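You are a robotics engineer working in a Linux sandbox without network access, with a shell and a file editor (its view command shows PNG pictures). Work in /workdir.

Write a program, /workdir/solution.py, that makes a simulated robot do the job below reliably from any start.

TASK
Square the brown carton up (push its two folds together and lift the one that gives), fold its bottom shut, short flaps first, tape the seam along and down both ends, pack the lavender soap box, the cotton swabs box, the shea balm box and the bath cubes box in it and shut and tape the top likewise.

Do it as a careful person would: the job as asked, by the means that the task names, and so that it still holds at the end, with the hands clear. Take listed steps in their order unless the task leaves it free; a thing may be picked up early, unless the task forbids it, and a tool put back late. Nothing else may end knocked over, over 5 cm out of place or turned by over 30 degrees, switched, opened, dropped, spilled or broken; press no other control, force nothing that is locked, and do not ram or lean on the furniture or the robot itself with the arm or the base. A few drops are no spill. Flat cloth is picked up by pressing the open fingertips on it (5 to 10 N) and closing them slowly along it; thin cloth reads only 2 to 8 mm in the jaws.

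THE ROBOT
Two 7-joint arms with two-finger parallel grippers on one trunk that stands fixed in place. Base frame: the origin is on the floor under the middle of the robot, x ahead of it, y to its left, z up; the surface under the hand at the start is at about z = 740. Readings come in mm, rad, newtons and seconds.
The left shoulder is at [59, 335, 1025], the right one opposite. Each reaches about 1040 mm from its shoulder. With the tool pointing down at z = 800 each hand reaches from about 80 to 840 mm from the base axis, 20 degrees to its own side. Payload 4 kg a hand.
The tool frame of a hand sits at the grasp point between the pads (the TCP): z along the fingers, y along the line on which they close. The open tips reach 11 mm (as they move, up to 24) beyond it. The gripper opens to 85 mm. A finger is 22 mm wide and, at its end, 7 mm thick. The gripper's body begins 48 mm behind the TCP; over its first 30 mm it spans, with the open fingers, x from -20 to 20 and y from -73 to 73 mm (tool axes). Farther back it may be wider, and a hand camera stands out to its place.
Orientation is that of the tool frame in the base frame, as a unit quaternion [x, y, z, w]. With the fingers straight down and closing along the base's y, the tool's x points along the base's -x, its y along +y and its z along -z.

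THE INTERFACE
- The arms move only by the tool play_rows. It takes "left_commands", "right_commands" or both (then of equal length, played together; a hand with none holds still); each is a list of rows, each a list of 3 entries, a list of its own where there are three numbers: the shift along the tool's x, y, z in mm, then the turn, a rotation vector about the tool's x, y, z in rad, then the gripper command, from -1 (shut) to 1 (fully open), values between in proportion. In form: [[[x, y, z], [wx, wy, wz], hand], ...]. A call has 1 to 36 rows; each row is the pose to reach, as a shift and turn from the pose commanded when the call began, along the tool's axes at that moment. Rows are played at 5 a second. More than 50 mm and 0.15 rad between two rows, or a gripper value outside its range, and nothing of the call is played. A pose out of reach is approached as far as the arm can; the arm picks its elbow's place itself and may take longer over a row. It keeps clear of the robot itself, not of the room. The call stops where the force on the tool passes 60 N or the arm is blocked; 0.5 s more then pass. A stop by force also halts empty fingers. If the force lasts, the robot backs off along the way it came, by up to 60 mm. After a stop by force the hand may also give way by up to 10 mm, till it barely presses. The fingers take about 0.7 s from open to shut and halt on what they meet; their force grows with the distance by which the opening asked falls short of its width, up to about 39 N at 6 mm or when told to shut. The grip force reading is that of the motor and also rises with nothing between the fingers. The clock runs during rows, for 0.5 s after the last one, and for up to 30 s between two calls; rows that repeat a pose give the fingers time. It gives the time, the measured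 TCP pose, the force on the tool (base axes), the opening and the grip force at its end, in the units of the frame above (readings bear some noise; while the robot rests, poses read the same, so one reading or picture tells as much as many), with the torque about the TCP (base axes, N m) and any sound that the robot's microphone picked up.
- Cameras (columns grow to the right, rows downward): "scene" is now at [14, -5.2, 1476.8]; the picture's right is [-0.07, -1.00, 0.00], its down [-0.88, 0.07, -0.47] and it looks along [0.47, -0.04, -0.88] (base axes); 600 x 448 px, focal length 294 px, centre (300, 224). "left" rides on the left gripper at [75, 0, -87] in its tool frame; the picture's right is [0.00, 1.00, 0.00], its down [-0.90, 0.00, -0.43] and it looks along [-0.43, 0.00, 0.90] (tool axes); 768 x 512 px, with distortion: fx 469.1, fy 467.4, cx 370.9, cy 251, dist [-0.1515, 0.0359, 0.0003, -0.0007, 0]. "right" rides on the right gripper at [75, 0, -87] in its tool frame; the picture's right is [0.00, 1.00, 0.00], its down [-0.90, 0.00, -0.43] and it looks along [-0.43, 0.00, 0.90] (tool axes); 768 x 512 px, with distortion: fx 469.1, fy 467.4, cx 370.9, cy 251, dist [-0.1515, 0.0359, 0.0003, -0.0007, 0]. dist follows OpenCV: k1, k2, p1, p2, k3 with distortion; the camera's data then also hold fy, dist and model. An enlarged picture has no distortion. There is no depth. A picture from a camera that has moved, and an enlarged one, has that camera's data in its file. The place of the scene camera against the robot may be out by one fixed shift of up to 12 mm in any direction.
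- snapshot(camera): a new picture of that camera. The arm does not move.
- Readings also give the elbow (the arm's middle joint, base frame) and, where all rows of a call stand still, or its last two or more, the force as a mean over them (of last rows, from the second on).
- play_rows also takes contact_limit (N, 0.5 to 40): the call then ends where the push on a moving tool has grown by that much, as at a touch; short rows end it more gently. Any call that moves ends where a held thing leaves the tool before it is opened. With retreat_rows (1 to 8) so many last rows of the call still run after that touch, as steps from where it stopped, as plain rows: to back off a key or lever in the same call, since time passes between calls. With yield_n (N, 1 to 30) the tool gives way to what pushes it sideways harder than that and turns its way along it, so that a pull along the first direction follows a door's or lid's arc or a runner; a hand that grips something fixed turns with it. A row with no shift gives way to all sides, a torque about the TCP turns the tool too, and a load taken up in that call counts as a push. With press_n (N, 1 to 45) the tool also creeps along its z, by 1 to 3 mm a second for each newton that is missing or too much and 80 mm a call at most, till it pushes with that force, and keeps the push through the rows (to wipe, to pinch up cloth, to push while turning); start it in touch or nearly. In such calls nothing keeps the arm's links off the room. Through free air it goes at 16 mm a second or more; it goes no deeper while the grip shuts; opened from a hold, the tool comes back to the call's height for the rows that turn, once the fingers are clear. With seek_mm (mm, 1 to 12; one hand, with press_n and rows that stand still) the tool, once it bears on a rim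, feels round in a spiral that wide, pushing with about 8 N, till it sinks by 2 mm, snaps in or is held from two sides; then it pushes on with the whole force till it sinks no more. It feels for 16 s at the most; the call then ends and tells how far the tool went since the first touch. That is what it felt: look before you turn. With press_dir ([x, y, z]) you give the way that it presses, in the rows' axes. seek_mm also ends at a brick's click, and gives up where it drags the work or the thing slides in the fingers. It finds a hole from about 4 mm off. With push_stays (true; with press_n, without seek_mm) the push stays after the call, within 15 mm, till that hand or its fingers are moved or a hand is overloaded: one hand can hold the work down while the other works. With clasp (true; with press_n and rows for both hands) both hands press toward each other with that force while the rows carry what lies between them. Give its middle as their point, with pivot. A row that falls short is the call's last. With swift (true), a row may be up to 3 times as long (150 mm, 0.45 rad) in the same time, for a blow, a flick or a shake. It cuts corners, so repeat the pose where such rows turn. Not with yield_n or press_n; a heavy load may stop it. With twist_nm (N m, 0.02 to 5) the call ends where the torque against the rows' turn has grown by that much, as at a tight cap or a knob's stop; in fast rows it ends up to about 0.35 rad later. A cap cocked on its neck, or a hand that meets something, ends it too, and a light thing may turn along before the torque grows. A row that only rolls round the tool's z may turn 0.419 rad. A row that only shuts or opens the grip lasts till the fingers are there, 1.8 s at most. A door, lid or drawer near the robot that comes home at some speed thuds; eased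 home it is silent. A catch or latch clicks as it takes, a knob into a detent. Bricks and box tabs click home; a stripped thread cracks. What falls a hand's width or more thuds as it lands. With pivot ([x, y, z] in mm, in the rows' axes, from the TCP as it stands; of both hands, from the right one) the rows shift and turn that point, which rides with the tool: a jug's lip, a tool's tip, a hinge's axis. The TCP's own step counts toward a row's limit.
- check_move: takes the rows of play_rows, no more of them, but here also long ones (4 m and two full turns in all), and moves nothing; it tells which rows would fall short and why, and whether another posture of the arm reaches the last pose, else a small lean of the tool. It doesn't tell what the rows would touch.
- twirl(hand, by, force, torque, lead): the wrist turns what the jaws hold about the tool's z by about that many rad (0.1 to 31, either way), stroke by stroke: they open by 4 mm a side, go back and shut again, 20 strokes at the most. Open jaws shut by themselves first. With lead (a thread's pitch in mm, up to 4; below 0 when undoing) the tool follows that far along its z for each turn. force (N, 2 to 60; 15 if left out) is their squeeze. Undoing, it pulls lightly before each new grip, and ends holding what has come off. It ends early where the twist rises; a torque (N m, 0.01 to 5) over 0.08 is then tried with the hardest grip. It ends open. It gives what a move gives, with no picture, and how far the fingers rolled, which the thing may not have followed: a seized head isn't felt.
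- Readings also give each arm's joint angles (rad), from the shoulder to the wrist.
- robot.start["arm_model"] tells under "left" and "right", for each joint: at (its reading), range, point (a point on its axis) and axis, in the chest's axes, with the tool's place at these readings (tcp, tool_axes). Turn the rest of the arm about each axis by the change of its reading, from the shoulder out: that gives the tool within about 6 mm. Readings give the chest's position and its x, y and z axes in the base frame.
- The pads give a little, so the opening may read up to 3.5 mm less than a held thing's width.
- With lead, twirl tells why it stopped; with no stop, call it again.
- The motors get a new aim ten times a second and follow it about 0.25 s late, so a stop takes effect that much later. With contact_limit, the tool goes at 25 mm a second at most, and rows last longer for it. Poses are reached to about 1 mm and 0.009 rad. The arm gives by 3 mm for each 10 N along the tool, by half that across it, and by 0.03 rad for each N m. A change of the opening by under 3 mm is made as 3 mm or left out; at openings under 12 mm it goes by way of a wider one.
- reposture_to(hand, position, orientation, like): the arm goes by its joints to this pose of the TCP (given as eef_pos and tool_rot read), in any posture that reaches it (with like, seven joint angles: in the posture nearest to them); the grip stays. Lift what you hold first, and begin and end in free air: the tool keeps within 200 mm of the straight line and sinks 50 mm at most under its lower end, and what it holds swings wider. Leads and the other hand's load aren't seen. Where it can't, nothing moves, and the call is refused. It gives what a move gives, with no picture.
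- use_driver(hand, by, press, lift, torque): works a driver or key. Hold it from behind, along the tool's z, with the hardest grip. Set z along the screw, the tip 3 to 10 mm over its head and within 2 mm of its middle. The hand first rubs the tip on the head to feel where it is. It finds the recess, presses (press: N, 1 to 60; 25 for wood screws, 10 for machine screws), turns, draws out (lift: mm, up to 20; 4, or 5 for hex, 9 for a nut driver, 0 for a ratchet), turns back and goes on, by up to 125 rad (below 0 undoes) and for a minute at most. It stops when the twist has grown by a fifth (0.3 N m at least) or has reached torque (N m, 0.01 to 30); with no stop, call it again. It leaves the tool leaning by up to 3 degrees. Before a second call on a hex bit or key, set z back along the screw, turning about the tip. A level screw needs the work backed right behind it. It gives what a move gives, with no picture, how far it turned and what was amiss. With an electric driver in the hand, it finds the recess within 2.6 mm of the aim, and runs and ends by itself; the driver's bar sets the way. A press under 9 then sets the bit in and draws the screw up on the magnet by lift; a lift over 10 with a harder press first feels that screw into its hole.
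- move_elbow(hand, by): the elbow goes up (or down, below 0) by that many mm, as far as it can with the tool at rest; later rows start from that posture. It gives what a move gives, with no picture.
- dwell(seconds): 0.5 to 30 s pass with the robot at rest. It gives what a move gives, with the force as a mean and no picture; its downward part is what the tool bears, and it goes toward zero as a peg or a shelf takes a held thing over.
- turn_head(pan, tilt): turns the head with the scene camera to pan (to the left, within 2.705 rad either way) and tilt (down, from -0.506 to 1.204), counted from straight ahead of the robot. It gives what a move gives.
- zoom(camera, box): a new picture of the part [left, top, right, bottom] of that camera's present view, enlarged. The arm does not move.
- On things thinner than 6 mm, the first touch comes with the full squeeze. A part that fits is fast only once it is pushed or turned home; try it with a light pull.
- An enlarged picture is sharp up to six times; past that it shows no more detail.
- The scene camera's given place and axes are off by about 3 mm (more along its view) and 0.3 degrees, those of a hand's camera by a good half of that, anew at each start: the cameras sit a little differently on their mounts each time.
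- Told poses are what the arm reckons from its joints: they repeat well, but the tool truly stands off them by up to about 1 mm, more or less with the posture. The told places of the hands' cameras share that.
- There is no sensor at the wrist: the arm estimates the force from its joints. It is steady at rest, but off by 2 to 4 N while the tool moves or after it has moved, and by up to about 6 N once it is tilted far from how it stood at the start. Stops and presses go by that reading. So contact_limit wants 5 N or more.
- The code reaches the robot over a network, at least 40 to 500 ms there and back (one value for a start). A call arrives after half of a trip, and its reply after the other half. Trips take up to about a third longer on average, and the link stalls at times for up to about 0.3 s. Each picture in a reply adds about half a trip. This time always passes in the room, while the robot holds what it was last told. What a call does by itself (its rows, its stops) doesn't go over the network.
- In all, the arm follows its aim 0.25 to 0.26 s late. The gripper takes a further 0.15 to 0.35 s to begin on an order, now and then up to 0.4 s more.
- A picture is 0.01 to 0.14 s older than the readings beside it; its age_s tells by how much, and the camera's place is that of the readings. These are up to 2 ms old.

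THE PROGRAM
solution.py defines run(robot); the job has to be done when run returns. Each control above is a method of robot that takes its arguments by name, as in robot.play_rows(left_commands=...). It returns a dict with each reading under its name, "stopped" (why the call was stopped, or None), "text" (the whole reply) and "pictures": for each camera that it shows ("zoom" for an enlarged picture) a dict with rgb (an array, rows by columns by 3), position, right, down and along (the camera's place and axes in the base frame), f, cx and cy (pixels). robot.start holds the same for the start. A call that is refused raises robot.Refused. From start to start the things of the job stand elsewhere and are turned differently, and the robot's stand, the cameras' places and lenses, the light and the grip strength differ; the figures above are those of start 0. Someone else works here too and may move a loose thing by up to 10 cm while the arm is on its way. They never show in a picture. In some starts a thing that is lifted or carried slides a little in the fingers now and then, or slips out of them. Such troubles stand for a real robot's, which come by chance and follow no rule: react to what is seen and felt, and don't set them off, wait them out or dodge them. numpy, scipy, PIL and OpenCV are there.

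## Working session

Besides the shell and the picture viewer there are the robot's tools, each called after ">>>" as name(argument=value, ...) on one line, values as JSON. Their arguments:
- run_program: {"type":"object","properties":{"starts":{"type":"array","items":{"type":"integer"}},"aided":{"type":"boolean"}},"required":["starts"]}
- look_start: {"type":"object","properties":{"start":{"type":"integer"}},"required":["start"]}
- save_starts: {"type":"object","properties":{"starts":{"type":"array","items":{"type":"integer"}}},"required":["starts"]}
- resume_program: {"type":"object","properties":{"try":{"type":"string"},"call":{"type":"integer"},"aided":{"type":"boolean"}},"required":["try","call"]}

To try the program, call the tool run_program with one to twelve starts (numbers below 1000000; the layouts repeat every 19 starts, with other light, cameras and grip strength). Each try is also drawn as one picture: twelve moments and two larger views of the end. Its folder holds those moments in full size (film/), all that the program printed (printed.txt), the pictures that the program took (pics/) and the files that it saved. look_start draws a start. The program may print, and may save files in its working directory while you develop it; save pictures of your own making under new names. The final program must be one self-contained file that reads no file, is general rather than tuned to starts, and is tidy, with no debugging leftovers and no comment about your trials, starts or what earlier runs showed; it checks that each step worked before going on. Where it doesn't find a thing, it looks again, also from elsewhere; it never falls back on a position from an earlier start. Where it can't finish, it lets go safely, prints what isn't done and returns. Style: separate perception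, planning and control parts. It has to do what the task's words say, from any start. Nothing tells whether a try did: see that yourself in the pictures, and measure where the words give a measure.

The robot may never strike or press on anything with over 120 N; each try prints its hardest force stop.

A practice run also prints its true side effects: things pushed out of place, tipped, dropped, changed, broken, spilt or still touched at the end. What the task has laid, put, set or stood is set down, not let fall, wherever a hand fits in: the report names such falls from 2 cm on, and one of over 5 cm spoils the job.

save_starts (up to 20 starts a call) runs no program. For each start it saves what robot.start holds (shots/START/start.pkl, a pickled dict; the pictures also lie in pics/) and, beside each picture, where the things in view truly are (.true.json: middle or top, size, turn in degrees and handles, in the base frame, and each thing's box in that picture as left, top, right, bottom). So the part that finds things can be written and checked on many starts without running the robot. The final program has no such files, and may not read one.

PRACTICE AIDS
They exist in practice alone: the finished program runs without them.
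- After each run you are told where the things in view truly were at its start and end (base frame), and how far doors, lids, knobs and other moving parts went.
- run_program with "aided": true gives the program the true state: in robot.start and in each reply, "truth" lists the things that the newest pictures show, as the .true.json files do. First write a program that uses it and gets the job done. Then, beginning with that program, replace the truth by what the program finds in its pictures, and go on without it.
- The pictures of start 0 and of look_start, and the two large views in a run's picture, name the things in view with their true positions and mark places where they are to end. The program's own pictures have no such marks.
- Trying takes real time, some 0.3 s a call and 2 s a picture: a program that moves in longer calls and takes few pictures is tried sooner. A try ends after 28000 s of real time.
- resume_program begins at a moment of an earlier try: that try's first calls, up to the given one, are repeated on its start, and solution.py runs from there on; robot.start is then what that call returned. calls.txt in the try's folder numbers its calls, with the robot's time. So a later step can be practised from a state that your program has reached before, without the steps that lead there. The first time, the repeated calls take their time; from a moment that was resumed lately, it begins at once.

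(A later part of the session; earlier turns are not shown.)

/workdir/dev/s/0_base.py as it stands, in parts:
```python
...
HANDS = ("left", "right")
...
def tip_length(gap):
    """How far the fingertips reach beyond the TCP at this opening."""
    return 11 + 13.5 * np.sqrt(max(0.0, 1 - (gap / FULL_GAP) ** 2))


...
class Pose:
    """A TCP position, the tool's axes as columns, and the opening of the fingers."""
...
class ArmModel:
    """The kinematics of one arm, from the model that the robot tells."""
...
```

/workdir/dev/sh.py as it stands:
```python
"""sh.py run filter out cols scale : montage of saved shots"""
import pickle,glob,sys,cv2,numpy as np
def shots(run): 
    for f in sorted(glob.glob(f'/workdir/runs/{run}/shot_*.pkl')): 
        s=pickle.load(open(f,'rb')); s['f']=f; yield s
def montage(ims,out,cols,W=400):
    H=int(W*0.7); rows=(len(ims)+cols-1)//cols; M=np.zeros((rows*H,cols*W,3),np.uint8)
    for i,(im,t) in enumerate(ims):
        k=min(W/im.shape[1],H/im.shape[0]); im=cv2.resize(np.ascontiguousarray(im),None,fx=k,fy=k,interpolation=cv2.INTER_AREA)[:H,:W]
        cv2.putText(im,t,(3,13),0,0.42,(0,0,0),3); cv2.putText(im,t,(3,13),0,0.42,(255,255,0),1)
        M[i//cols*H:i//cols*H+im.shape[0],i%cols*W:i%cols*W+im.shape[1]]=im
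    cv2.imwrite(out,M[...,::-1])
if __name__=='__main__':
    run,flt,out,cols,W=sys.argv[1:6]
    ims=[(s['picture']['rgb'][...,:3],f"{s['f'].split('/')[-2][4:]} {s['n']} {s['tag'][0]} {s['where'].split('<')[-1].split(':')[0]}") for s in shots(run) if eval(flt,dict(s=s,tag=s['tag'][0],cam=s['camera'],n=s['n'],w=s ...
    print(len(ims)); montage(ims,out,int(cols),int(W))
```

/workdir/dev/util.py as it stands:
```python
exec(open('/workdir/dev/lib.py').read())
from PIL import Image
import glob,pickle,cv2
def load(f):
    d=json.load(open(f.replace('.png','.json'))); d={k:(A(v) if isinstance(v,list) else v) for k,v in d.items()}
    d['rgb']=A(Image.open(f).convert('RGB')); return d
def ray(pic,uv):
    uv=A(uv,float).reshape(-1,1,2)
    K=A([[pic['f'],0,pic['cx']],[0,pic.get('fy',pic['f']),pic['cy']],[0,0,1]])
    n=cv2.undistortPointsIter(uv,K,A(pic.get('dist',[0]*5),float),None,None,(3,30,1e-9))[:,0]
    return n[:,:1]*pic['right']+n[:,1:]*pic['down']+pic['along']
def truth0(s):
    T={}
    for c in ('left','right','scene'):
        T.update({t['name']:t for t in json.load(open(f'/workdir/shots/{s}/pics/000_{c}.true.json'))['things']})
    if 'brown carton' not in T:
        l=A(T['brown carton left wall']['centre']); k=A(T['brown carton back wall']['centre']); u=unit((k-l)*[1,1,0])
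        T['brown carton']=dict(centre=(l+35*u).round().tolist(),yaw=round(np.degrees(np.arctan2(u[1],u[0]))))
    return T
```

```bash
cd /workdir; cat dev/mock.py | head -80; cat dev/lays.py; cat mk2.sh
```

```text
"""offline: kinematic mock of the robot; usage mock.py [layouts] [-v]"""
import pickle,sys,os
src=''.join(open(f'/workdir/dev/s/{f}').read() for f in sorted(os.listdir('/workdir/dev/s')) if f.endswith('.py'))
exec(compile(src,'prog','exec')); exec(open('/workdir/dev/table_truth.py').read())
np.set_printoptions(precision=2,suppress=True,linewidth=200)
LAY=pickle.load(open('/workdir/dev/layouts.pkl','rb'))
def hand_balls(gap):
    t=tip_length(gap); h=gap/2+3; k=63+10*gap/85
    B=[((0,s*h,z),8) for s in (-1,1) for z in (t-8,t-22)]+[((0,s*(k-16),z),16) for s in (-1,1) for z in (-50,-75)]+[((0,s*(h+k-14)/2,-22),13) for s in (-1,1)]
    B+=[((0,0,-65),20),((0,0,-132),38),((0,0,-180),42),((0,0,-240),42),((80,0,-97),20),((-40,0,-100),17),((55,30,-148),22),((55,-30,-148),22)]
    return np.array([b[0] for b in B],float),np.array([b[1] for b in B],float)
GB=np.array([(38+28*np.cos(a),10.5+28*np.sin(a),0,27) for a in np.arange(8)*np.pi/4]+[(x,-16.5,0,16) for x in (-135,-105,-75,-45)]+[(142.5,-48.5,z,12) for z in (-15,0,15)]+[(110,-30,z,12) for z in (-15,15)])
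def boxd(P,pl,hu,hw,h0,h1):
    d=(P-pl.at(0,0,(h0+h1)/2))@pl.frame; q=np.abs(d)-[hu,hw,(h1-h0)/2]
class Mock:
    class Refused(Exception): pass
    def __init__(s,n):
        s.start=pickle.load(open(f'/workdir/shots/{n}/start.pkl','rb')); s.L=LAY[n]; s.table=truth_table(s.L)
        s.M={h:ArmModel(s.start,h) for h in HANDS}; s.q={h:np.array(s.start[h+'_joint angles']) for h in HANDS}
        s.c={h:Pose(np.array(s.start[h+'_eef_pos']),Rotation.from_quat(s.start[h+'_tool_rot']).as_matrix(),85.) for h in HANDS}
        s.worst={}; s.calls=0; s.elb=0; s.rows=0; s.hold=None; s.shape='flat'; s.job=None; s.log=[]
    def where(s):
        f=sys._getframe(); o=[]
        while f:
            if f.f_code.co_filename=='prog' and isinstance(f.f_locals.get('self'),Job) and f.f_code.co_name not in('<lambda>',): o.append(f'{f.f_code.co_name}:{f.f_lineno}')
            f=f.f_back
        return '<'.join(o[:2])
    def flag(s,k,v,lim,w):
        if v<lim: s.worst[(k,w)]=min(s.worst.get((k,w),1e9),v)
    def check(s,w,free):
        B={}
        for h in HANDS:
            p,R,P,_=s.M[h].forward(s.q[h]); b,r=hand_balls(s.c[h].gap); b=p+b@R.T
            arm=np.array([P[1]+(P[3]-P[1])*f for f in np.linspace(0,1,9)]+[P[3]+(P[5]-P[3])*f for f in np.linspace(0,1,7)[1:]])
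            nb=len(b)
            if h=='right' and s.hold:
                o,G=s.hold.gun(Pose(p,R,0)); b=np.vstack([b,o+GB[:,:3]@G.T]); r=np.r_[r,GB[:,3]]
            B[h]=(np.vstack([b,arm]),np.r_[r,[47]*len(arm)]); Q,rr=B[h]; t=h[0]
            m=np.minimum(s.q[h]-s.M[h].low,s.M[h].high-s.q[h]); s.flag(f'{t} j{m.argmin()+1}',m.min(),0.08,w)
            s.flag(t+' leaflet',(s.table.leaflet_distance(Q)-rr).min(),18,w)
            s.flag(t+' table',(Q[4:nb,2]-r[4:nb]-TABLE).min(),5,w)
            s.flag(t+' chest',(np.hypot(np.maximum(0,Q[:,0]-170),np.maximum(0,Q[:,2]-897))+np.maximum(0,np.abs(Q[:,1])-420)-rr).min(),15,w)
            s.flag(t+' column',(np.hypot(Q[:,0]+10,Q[:,1])-40-rr).min(),15,w)
            own=np.vstack([arm[:9],P[1]-65*Z]); s.flag(t+' own',(np.linalg.norm(b[:,None]-own[None],axis=2)-r[:,None]-47).min(),15,w)
            tr=Place(*s.L['tray'][0][:2],s.L['tray'][1])
            if 'pack' not in w and 'box' not in w:
                s.flag(t+' tray',(boxd(b,tr,100,140,0,12)-r).min(),4,w); s.flag(t+' goods',(boxd(b,tr,80,120,0,44)-r).min(),8,w)
            if not s.hold and 'gun' not in w:
                g=Place(*s.L['gun']); G=g.at(0,0,29)+GB[:,:3]@g.frame.T
                s.flag(t+' gun',(np.linalg.norm(b[:,None]-G[None],axis=2)-r[:,None]-GB[:,3]).min(),6,w)
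            if free and s.job.carton and free in (h,'both'):
                sh=s.shape; H={'flat':10,'open':157,'inverted open':253,'inverted folded':232,'inverted':181,'lying':157,'upright open':181,'upright folded':160,'upright':108}[sh]
                s.flag(t+' carton '+sh,(boxd(b,s.job.carton,113.5,126 if sh in('open','lying','flat') else 78.5,0,H)-r).min(),8,w)
        (a,ra),(b,rb)=B['left'],B['right']
        D=np.linalg.norm(a[:,None]-b[None],axis=2)-ra[:,None]-rb; i,j=np.unravel_index(D.argmin(),D.shape)
        N=['tip']*4+['link']*6+['body','cyl','cyl2','cyl3','cam','block','bar','bar']; A=['upper']*9+['fore']*6
        s.flag('arms '+(N+A)[i]+'-'+(N+(['roll']*8+['butt']*4+['nose']*5 if s.hold else [])+A)[j],D.min(),10,w)
    def reading(s,text=''):
        d=dict(stopped=None,text=text,time_s=0)
        for h in HANDS:
            c=s.c[h]; d.update({h+'_eef_pos':c.p,h+'_tool_rot':Rotation.from_matrix(c.R).as_quat(),h+'_opening':22. if (h=='right' and s.hold) else c.gap,h+'_joint angles':s.q[h],h+'_ft_force':np.zeros(3),h+'_gripper_force':25.,h+'_elbow':s.M[h].forward(s.q[h])[2][3]})
        return d
    def play_rows(s,left_commands=None,right_commands=None,**kw):
        C={h:c for h,c in zip(HANDS,(left_commands,right_commands)) if c}; w=s.where(); s.calls+=1
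        base=dict(s.c); n=len(next(iter(C.values()))); s.rows+=n; assert n<=36
        f=sys._getframe(); names=[]
        while f: names.append(f.f_code.co_name); f=f.f_back
        free=('both' if len(C)==2 else next(iter(C))) if ('swing' in names or 'carry' in names) else None
        for i in range(n):
            for h,c in C.items():
                d,rv,g=c[i]; new=Pose(base[h].p+base[h].R@np.array(d),base[h].R@Rotation.from_rotvec(rv).as_matrix(),(g+1)*42.5)
                assert np.linalg.norm(new.p-s.c[h].p)<=50 and np.linalg.norm(s.c[h].turn_to(new))<=0.15,w
                s.c[h]=new; s.q[h],ok=s.M[h].follow(s.q[h],new)
                if not ok:
                    for _ in range(4): s.q[h],ok=s.M[h].follow(s.q[h],new)
                    if not ok: s.flag(h[0]+' REACH',-np.linalg.norm(s.M[h].forward(s.q[h])[0]-new.p),0,w)
            if 'right' in C and 'gun' in w:
                if s.c['right'].gap<5 and not s.hold: s.hold=s.job.planner.gun_hold(Place(*s.L['gun']))
                elif s.c['right'].gap>30: s.hold=None
exec(open('/workdir/dev/util.py').read())
EDGE=[343,250,196,247,229,340,244,193,199,238,202,250,193,253,295,292,250,337,271]
GUN=[(545,-559,-2),(455,-505,-15),(405,-575,-10),(465,-525,-3),(394,-576,7),(551,-559,10),(455,-610,-3),(390,-495,-8),(380,-680,0),(450,-555,-8),(390,-520,0),(420,-705,0),(381,-550,-3),(473,-555,-1),(510,-485,12),(490,-545,-15),(440,-450,15),(485,-652,-15),(450,-450,-5)]
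LB={5:((730,-121),(835,-520)),13:((724,-10),(805,-415)),14:((775,80),(706,-334)),17:((730,-25),(694,-445))}
def layout(s):
    T=truth0(s)
    if 'carton leaflet' in T:
        l=T['carton leaflet']; a=np.radians(l['yaw']); u=A([np.cos(a),np.sin(a),0]); c=A(l['centre'])*[1,1,0]+740*Z-96*np.cross(Z,u)
    else:
        p,q=[A([*v,740.]) for v in LB[s]]; u=unit(q-p); c=(p+q)/2
    t=T['grey goods tray']
    return dict(edge=EDGE[s],gun=GUN[s],leaf=(c,u),tray=(A(t['centre']),t['yaw']),carton=(A(T['brown carton']['centre']),T['brown carton']['yaw']),T=T)
#!/bin/bash
# mk2.sh 'CFG lines' : development build
cd /workdir; printf '%s\n' "$@" > dev/cfg.py; cat $(ls dev/s/*.py | sort) dev/h.py > solution.py; python3 -m py_compile solution.py
```

```bash
cd /workdir; export OMP_NUM_THREADS=1 OPENBLAS_NUM_THREADS=1; mkdir -p v; python3 dev/sh.py '056_start*' 'tag=="survey" and n<8' v/a.png 4 480; python3 - <<'E'
import pickle,glob,sys
sys.path.insert(0,'/workdir/dev')
from sh import shots
for s in shots('056_start2'):
    print(s['n'],s['camera'],s['tag'][0],s['where'],end=' | ')
E
```

```text
23
6 scene survey survey:1028<do:982 | 7 scene survey survey:1028<do:982 | 8 scene survey survey:1028<do:982 | 9 scene carton survey:1028<do:982 | 12 scene align slide_flat:1037<square_up:1095 | 13 left align slide_flat:1037<square_up:1095 | 14 right align slide_flat:1037<square_up:1095 | 17 scene moved confirm:1019<slide_flat:1043 | 21 scene carton look:1015<slide_flat:1048 | 38 scene carton look:1015<square_up:1099 | 42 scene moved confirm:1019<quarter_turn:1131 | 51 scene carton look:1015<quarter_turn:1139 | 52 scene map bring_to_taping:1167<do:982 | 55 scene moved confirm:1019<bring_to_taping:1172 | 63 scene align bring_to_taping:1182<do:982 | 64 left align bring_to_taping:1182<do:982 |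 66 scene carton look:1015<fold_shut:1215 | 68 scene moved confirm:1019<fold_short_flaps:1194 | 84 scene carton look:1015<fold_shut:1226 | 85 scene find_gun take_gun:1234<tape:1368 | 87 right gun take_gun:1238<tape:1368 | 89 right gun take_gun:1238<tape:1368 | 92 right gun take_gun:1238<tape:1368 | 97 right held check_hold:1253<take_gun:1249 | 98 scene carton look:1015<tape:1369 | 102 scene moved confirm:1019<start_strip:1319 | 103 right held check_hold:1253<start_strip:1320 | 107 right held check_hold:1253<start_strip:1324 | 128 right held return_gun:1270<tape:1372 | 136 scene carton look:1015<check_tape:1358 | 138 left tape check_tape:1362<tape:1374 | 139 right tape check_tape:1362<tape:1374 | 142 scene find_gun put_gun_back:1285<do:982 | 143 scene carton look:1015<carry_shut:1145 | 144 scene map carry_shut:1146<do:982 | 146 scene moved confirm:1019<carry_shut:1153 | 154 scene carton look:1015<carry_shut:1160 | 157 scene moved confirm:1019<quarter_turn:1131 | 165 scene carton look:1015<quarter_turn:1139 | 168 scene moved confirm:1019<quarter_turn:1131 | 177 scene carton look:1015<quarter_turn:1139 | 178 scene map bring_to_taping:1167<do:982 | 181 scene moved confirm:1019<bring_to_taping:1172 | 189 scene align bring_to_taping:1182<do:982 | 190 left align bring_to_taping:1182<do:982 | 192 scene carton look:1015<pack:1417 | 193 scene find_box pack:1418<do:982 | 195 left box take_box:1384<pack:1420 | 197 left box take_box:1384<pack:1420 | 202 scene moved confirm:1019<pack:1424 | 208 left box pack:1428<do:982 | 210 scene carton look:1015<pack:1417 | 211 scene find_box pack:1418<do:982 | 213 left box take_box:1384<pack:1420 | 215 left box take_box:1384<pack:1420 | 220 scene moved confirm:1019<pack:1424 | 226 left box pack:1428<do:982 | 228 scene carton look:1015<pack:1417 |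 229 scene find_box pack:1418<do:982 | 231 left box take_box:1384<pack:1420 | 233 left box take_box:1384<pack:1420 | 238 scene moved confirm:1019<pack:1424 | 243 left box pack:1428<do:982 | 245 scene carton look:1015<pack:1417 | 246 scene find_box pack:1418<do:982 | 248 left box take_box:1384<pack:1420 | 250 left box take_box:1384<pack:1420 | 255 scene moved confirm:1019<pack:1424 | 260 left box pack:1428<do:982 | 262 scene carton look:1015<fold_shut:1215 | 264 scene moved confirm:1019<fold_short_flaps:1194 | 280 scene carton look:1015<fold_shut:1226 | 281 scene find_gun take_gun:1234<tape:1368 | 283 right gun take_gun:1238<tape:1368 | 285 right gun take_gun:1238<tape:1368 | 288 right gun take_gun:1238<tape:1368 | 293 right held check_hold:1253<take_gun:1249 | 294 scene carton look:1015<tape:1369 | 298 scene moved confirm:1019<start_strip:1319 | 299 right held check_hold:1253<start_strip:1320 | 303 right held check_hold:1253<start_strip:1324 | 324 right held return_gun:1270<tape:1372 | 332 scene carton look:1015<check_tape:1358 | 334 left tape check_tape:1362<tape:1374 | 335 right tape check_tape:1362<tape:1374 | 338 scene find_gun put_gun_back:1285<do:982 | 
```

View /workdir/v/a.png

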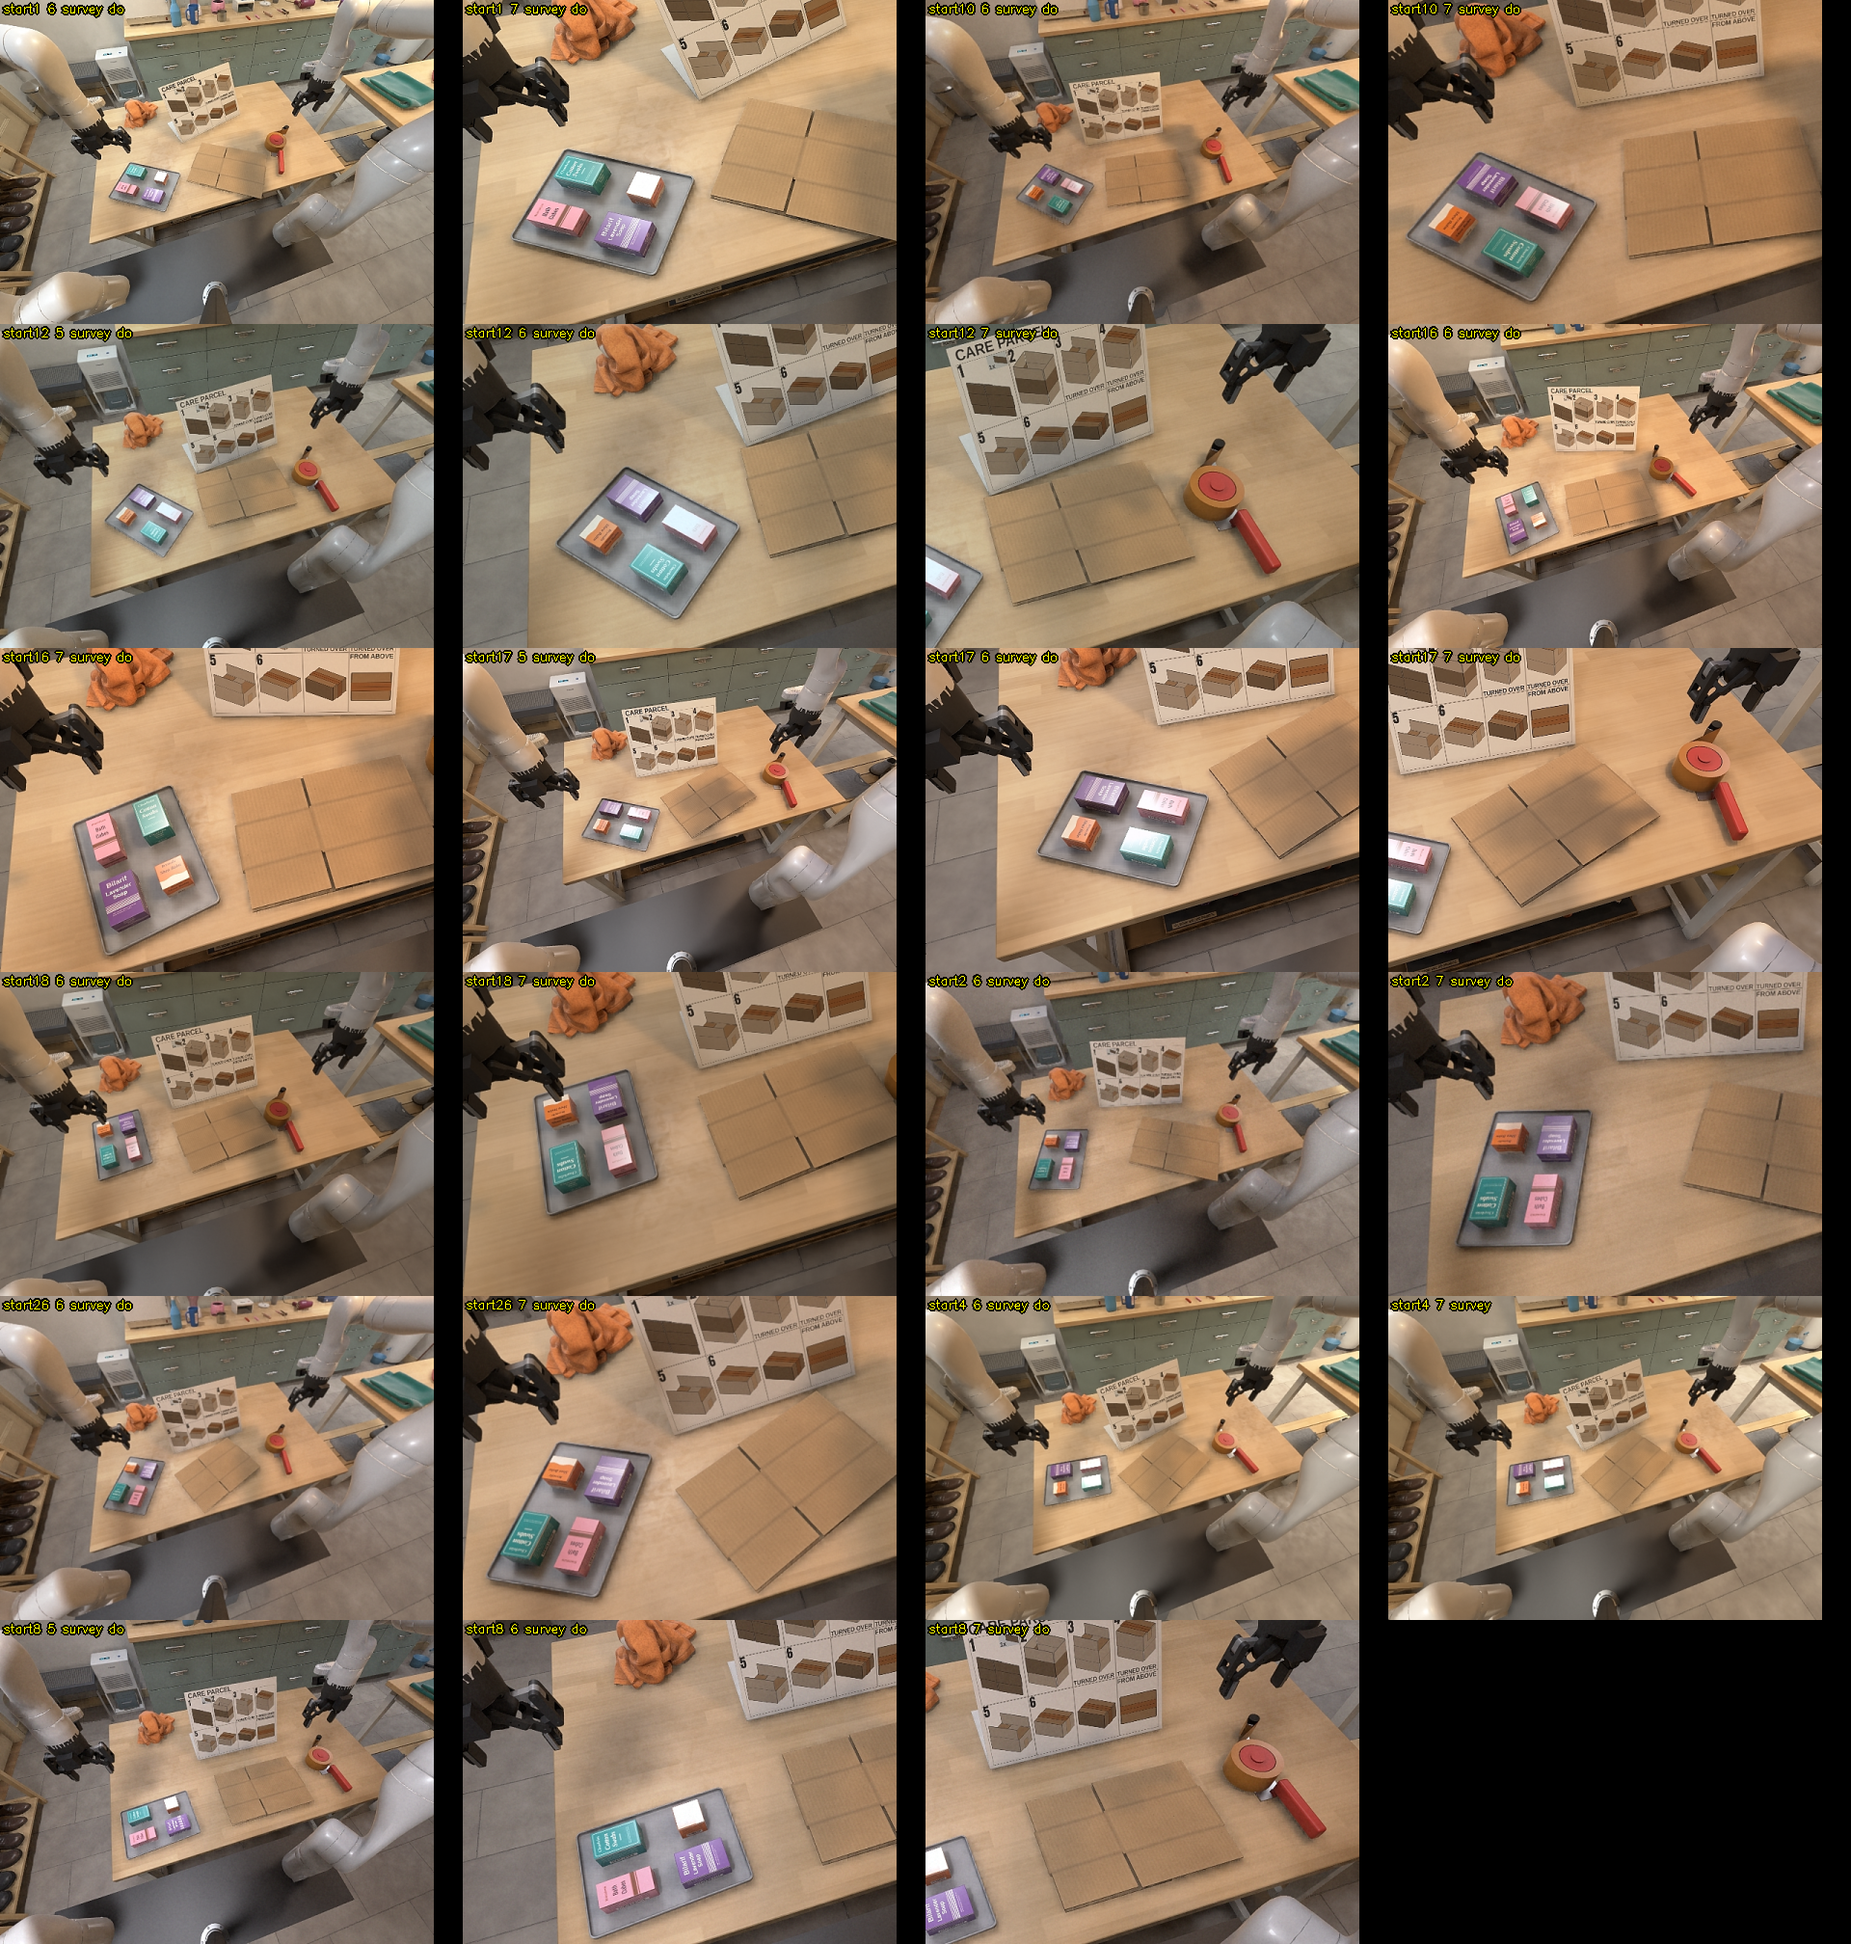

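```bash
cd /workdir; export OMP_NUM_THREADS=1 OPENBLAS_NUM_THREADS=1
cat > dev/m1.py <<'E'
exec(open('/workdir/dev/p.py').read())
MOD={h:ArmModel(START,h) for h in HANDS}
def hand_pose(r,h): return Pose(np.array(r[h+'_eef_pos'],float),Rotation.from_quat(r[h+'_tool_rot']).as_matrix(),float(r[h+'_opening']))
def hand_balls(gap):
    t=tip_length(gap); h=gap/2+3; k=63+10*gap/85
    B=[((0,s*h,z),8) for s in (-1,1) for z in (t-8,t-22)]+[((0,s*(k-16),z),16) for s in (-1,1) for z in (-50,-75)]+[((0,s*(h+k-14)/2,-22),13) for s in (-1,1)]
    B+=[((0,0,-65),20),((0,0,-132),38),((0,0,-180),42),((0,0,-240),42),((80,0,-97),20),((-40,0,-100),17),((55,30,-148),22),((55,-30,-148),22)]
    return B
S=list(shots('056_start18'))
ims=[]
for n in (13,14,64,89,97,103,197,208,138):
    s=[s for s in S if s['n']>=n and s['camera']!='scene'][0]
    ims.append((s['picture']['rgb'][...,:3],f"{s['n']} {s['tag'][0]} {s['reading'][s['camera']+'_opening']}"))
montage(ims,'/workdir/v/a.png',3,640)
E
python3 dev/m1.py
```

```text
(no output)
```

View /workdir/v/a.png

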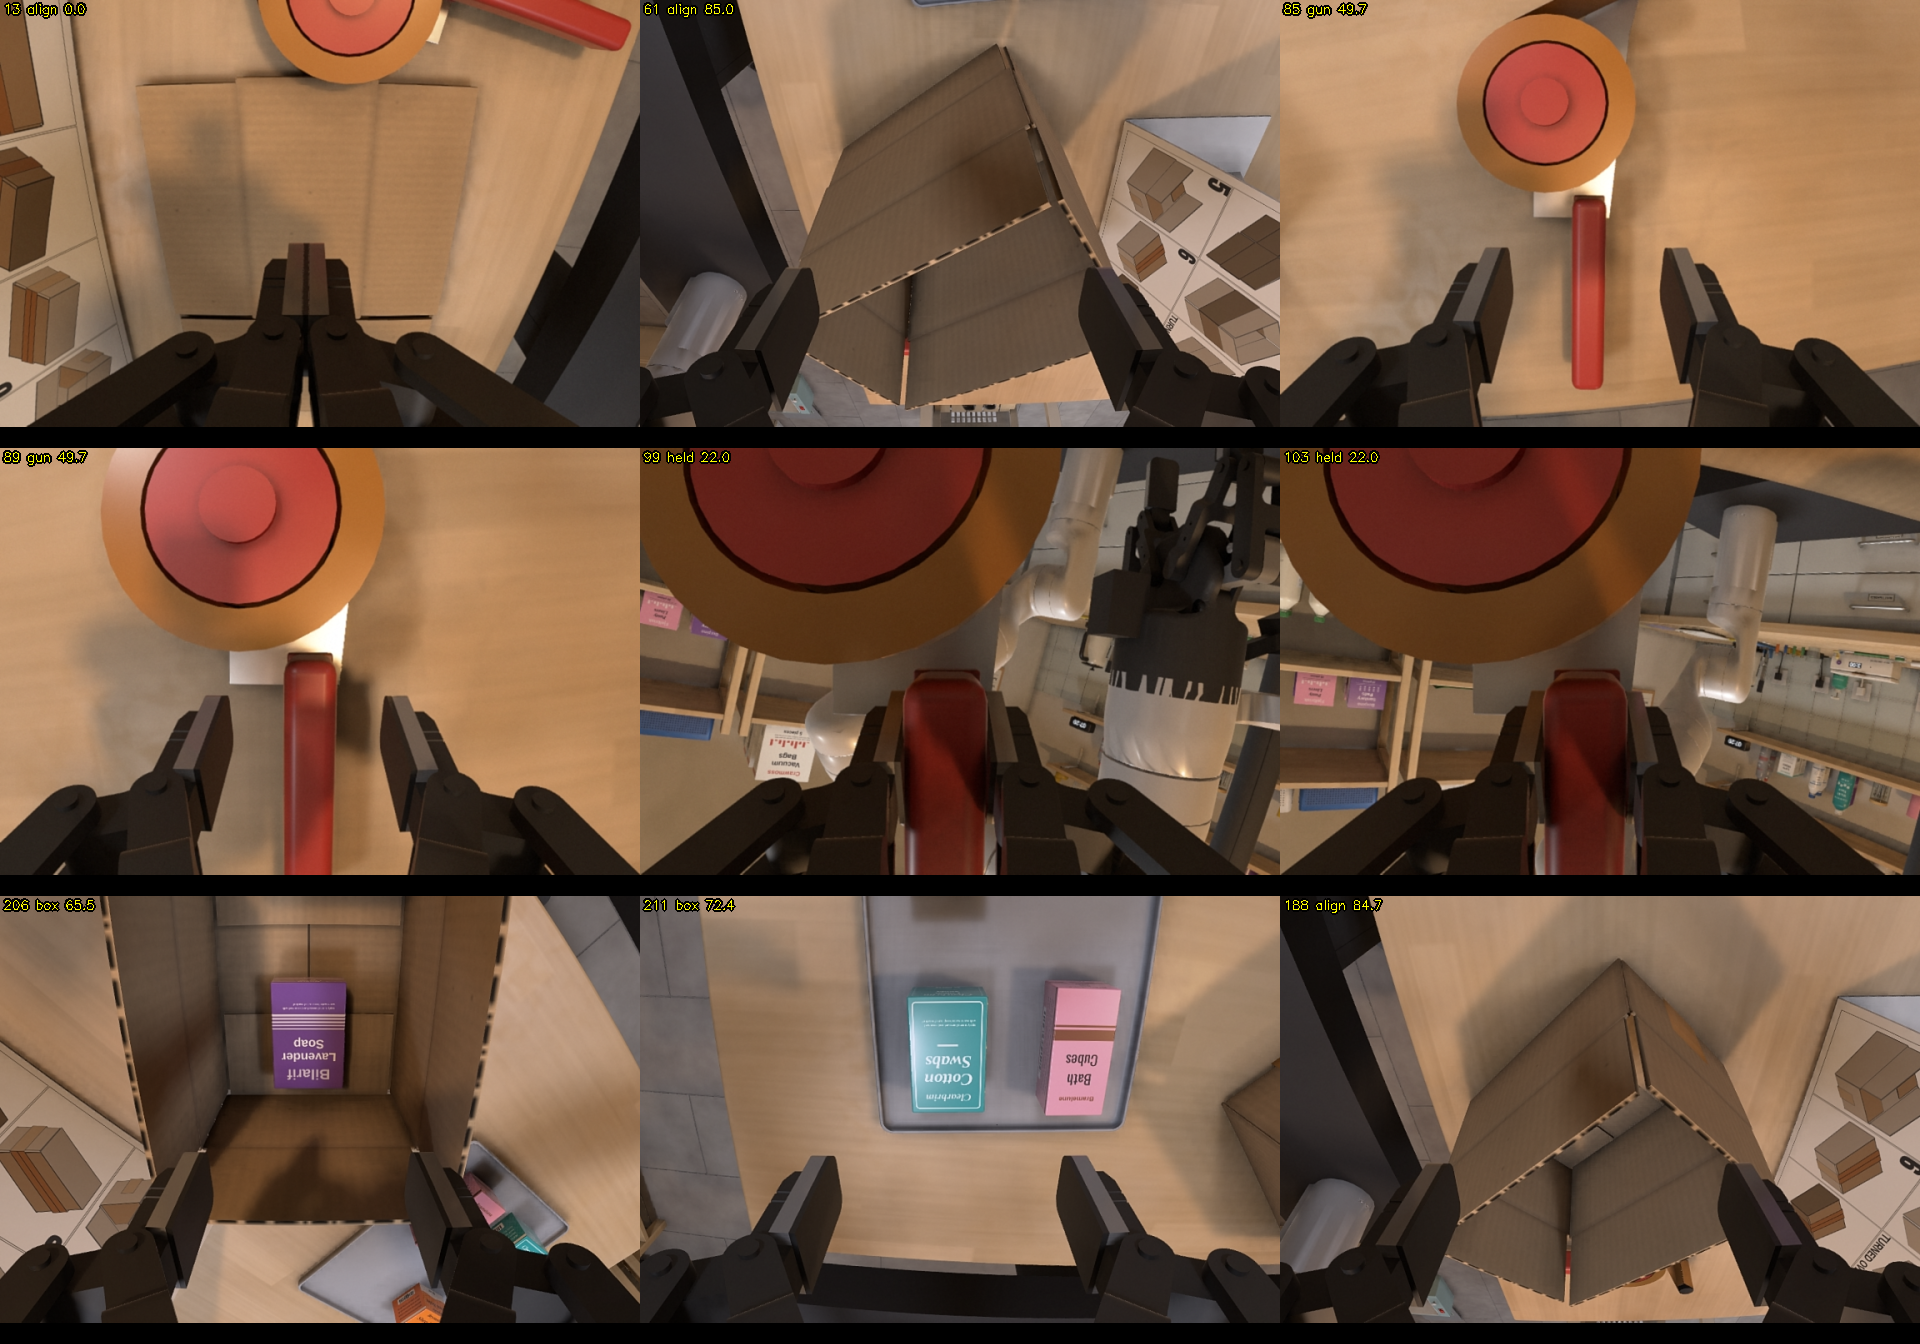

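```bash
cd /workdir; export OMP_NUM_THREADS=1 OPENBLAS_NUM_THREADS=1; cat dev/sub.py; python3 - <<'E'
import pickle,json
L=pickle.load(open('/workdir/dev/layouts.pkl','rb'))
for k,t in L[0]['T'].items(): print(k,{a:b for a,b in t.items() if a not in('name','box')})
import numpy as np
np.set_printoptions(precision=0,suppress=True)
for i,l in enumerate(L):
    print(i,l['edge'],'leaf',l['leaf'][0][:2],round(np.degrees(np.arctan2(l['leaf'][1][1],l['leaf'][1][0]))),'tray',l['tray'][0],l['tray'][1],'gun',l['gun'],'carton',l['carton'][0][:2],l['carton'][1],[ (k,t['centre'][:2]) for k,t in l['T'].items() if 'cloth' in k or 'rag' in k or 'towel' in k])
E
```

```text
def sub(p,*pairs):
    p='/workdir/dev/'+p; s=open(p).read()
    for a,b in pairs:
        assert a in s,(p,a); s=s.replace(a,b)
    open(p,'w').write(s)
brown carton {'centre': [529.0, -145.0, 742.0], 'size': [220.0, 101.0, 4.0], 'yaw': -95.0, 'tilt': 0, 'foot_top_z': [740.0, 743.0]}
lavender soap box {'centre': [592.0, 80.0, 761.0], 'size': [56.0, 85.0, 34.0], 'yaw': 34.0, 'tilt': 0, 'foot_top_z': [744.0, 778.0]}
brown carton inside {'top': [484.0, -141.0, 818.0], 'size': [208.0, 138.0], 'yaw': -95.0}
cotton swabs box {'centre': [592.0, 238.0, 764.0], 'size': [50.0, 80.0, 40.0], 'yaw': 34.0, 'tilt': 0, 'foot_top_z': [744.0, 784.0]}
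shea balm box {'centre': [666.0, 131.0, 764.0], 'size': [48.0, 48.0, 40.0], 'yaw': 34.0, 'tilt': 0, 'foot_top_z': [744.0, 784.0]}
bath cubes box {'centre': [518.0, 187.0, 762.0], 'size': [42.0, 90.0, 36.0], 'yaw': 34.0, 'tilt': 0, 'foot_top_z': [744.0, 780.0]}
grey goods tray {'centre': [592.0, 159.0, 746.0], 'size': [200.0, 280.0, 12.0], 'yaw': 34.0, 'tilt': 0, 'foot_top_z': [740.0, 752.0]}
brown carton left wall {'centre': [532.0, -110.0, 748.0], 'moves': 'turns', 'axis': [-1.0, 0.1, 0.0], 'pivot': [525.0, -185.0, 749.0], 'now': 2.0, 'shut_open': [90.0, 0.0]}
brown carton back wall {'centre': [515.0, -294.0, 751.0], 'moves': 'turns', 'axis': [-1.0, 0.1, 0.0], 'pivot': [504.0, -404.0, 749.0], 'now': 178.0, 'shut_open': [90.0, 0.0]}
brown carton front bottom flap {'centre': [440.0, -136.0, 742.0], 'handles': [[414.0, -98.0, 742.0]], 'moves': 'turns', 'axis': [0.1, 1.0, 0.0], 'pivot': [478.0, -140.0, 742.0], 'now': 0.0, 'shut_open': [90.0, 0.0]}
brown carton left bottom flap {'centre': [448.0, -102.0, 748.0], 'handles': [[416.0, -123.0, 749.0]], 'moves': 'turns', 'axis': [-0.1, -0.99, 0.03], 'pivot': [486.0, -105.0, 748.0], 'now': 0.0, 'shut_open': [90.0, 0.0]}
brown carton back bottom flap {'centre': [426.0, -286.0, 751.0], 'handles': [[393.0, -318.0, 751.0]], 'moves': 'turns', 'axis': [-0.1, -1.0, 0.0], 'pivot': [464.0, -289.0, 751.0], 'now': 0.0, 'shut_open': [90.0, 0.0]}
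brown carton front top flap {'centre': [617.0, -153.0, 742.0], 'handles': [[647.0, -156.0, 742.0]], 'moves': 'turns', 'axis': [-0.1, -1.0, 0.0], 'pivot': [579.0, -150.0, 742.0], 'now': 0.0, 'shut_open': [90.0, 0.0]}
brown carton left top flap {'centre': [617.0, -118.0, 748.0], 'handles': [[646.0, -121.0, 748.0]], 'moves': 'turns', 'axis': [0.1, 0.99, -0.03], 'pivot': [579.0, -114.0, 748.0], 'now': 0.0, 'shut_open': [90.0, 0.0]}
brown carton back top flap {'centre': [603.0, -303.0, 751.0], 'handles': [[633.0, -305.0, 751.0]], 'moves': 'turns', 'axis': [0.1, 1.0, 0.0], 'pivot': [565.0, -299.0, 751.0], 'now': 0.0, 'shut_open': [90.0, 0.0]}
carton leaflet {'centre': [877.0, -251.0, 873.0], 'size': [420.0, 193.0, 265.0], 'yaw': -92.0, 'tilt': 0, 'foot_top_z': [740.0, 1005.0]}
0 343 leaf [ 781. -248.] -92 tray [592. 159. 746.] 34.0 gun (545, -559, -2) carton [ 529. -145.] -95.0 []
1 250 leaf [ 717. -214.] -72 tray [444. 199. 746.] -30.0 gun (455, -505, -15) carton [ 463. -148.] -121.0 []
2 196 leaf [ 643. -203.] -103 tray [465. 207. 746.] 74.0 gun (405, -575, -10) carton [ 411. -220.] -121.0 []
3 247 leaf [ 674. -180.] -90 tray [488. 260. 746.] 29.0 gun (465, -525, -3) carton [ 440. -125.] -90.0 []
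4 229 leaf [ 602. -271.] -74 tray [456. 147. 746.] 175.0 gun (394, -576, 7) carton [ 363. -181.] -61 []
5 340 leaf [ 782. -320.] -75 tray [597. 185. 746.] -17.0 gun (551, -559, 10) carton [ 545. -192.] -56.0 []
6 244 leaf [ 682. -227.] -101 tray [533. 200. 746.] 85.0 gun (455, -610, -3) carton [ 450. -159.] -106.0 []
7 193 leaf [ 589. -162.] -84 tray [448. 246. 746.] 64.0 gun (390, -495, -8) carton [369. -83.] -67.0 []
8 199 leaf [ 624. -330.] -90 tray [363. 102. 746.] 4.0 gun (380, -680, 0) carton [ 390. -275.] -90.0 []
9 238 leaf [ 661. -246.] -95 tray [546. 129. 746.] 104.0 gun (450, -555, -8) carton [ 447. -163.] -75.0 []
10 202 leaf [ 639. -117.] -94 tray [430. 253. 746.] 139.0 gun (390, -520, 0) carton [403. -77.] -98.0 []
11 250 leaf [ 609. -321.] -91 tray [586.  93. 746.] 96.0 gun (420, -705, 0) carton [ 441. -196.] -82.0 []
12 193 leaf [ 598. -310.] -81 tray [419. 122. 746.] 134.0 gun (381, -550, -3) carton [ 436. -191.] -91.0 []
13 253 leaf [ 764. -212.] -79 tray [522. 114. 746.] 68.0 gun (473, -555, -1) carton [ 441. -168.] -72.0 []
14 295 leaf [ 740. -127.] -99 tray [607. 238. 746.] 82.0 gun (510, -485, 12) carton [ 440. -129.] -61.0 []
15 292 leaf [ 722. -244.] -90 tray [607. 176. 746.] -164.0 gun (490, -545, -15) carton [ 479. -196.] -69.0 []
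16 250 leaf [ 697. -181.] -106 tray [431. 200. 746.] -79.0 gun (440, -450, 15) carton [404. -85.] -92.0 []
17 337 leaf [ 712. -235.] -95 tray [486.  95. 746.] 149.0 gun (485, -652, -15) carton [ 482. -231.] -73.0 []
18 271 leaf [ 673. -227.] -86 tray [555. 215. 746.] 95.0 gun (450, -450, -5) carton [ 476. -121.] -83.0 []
```

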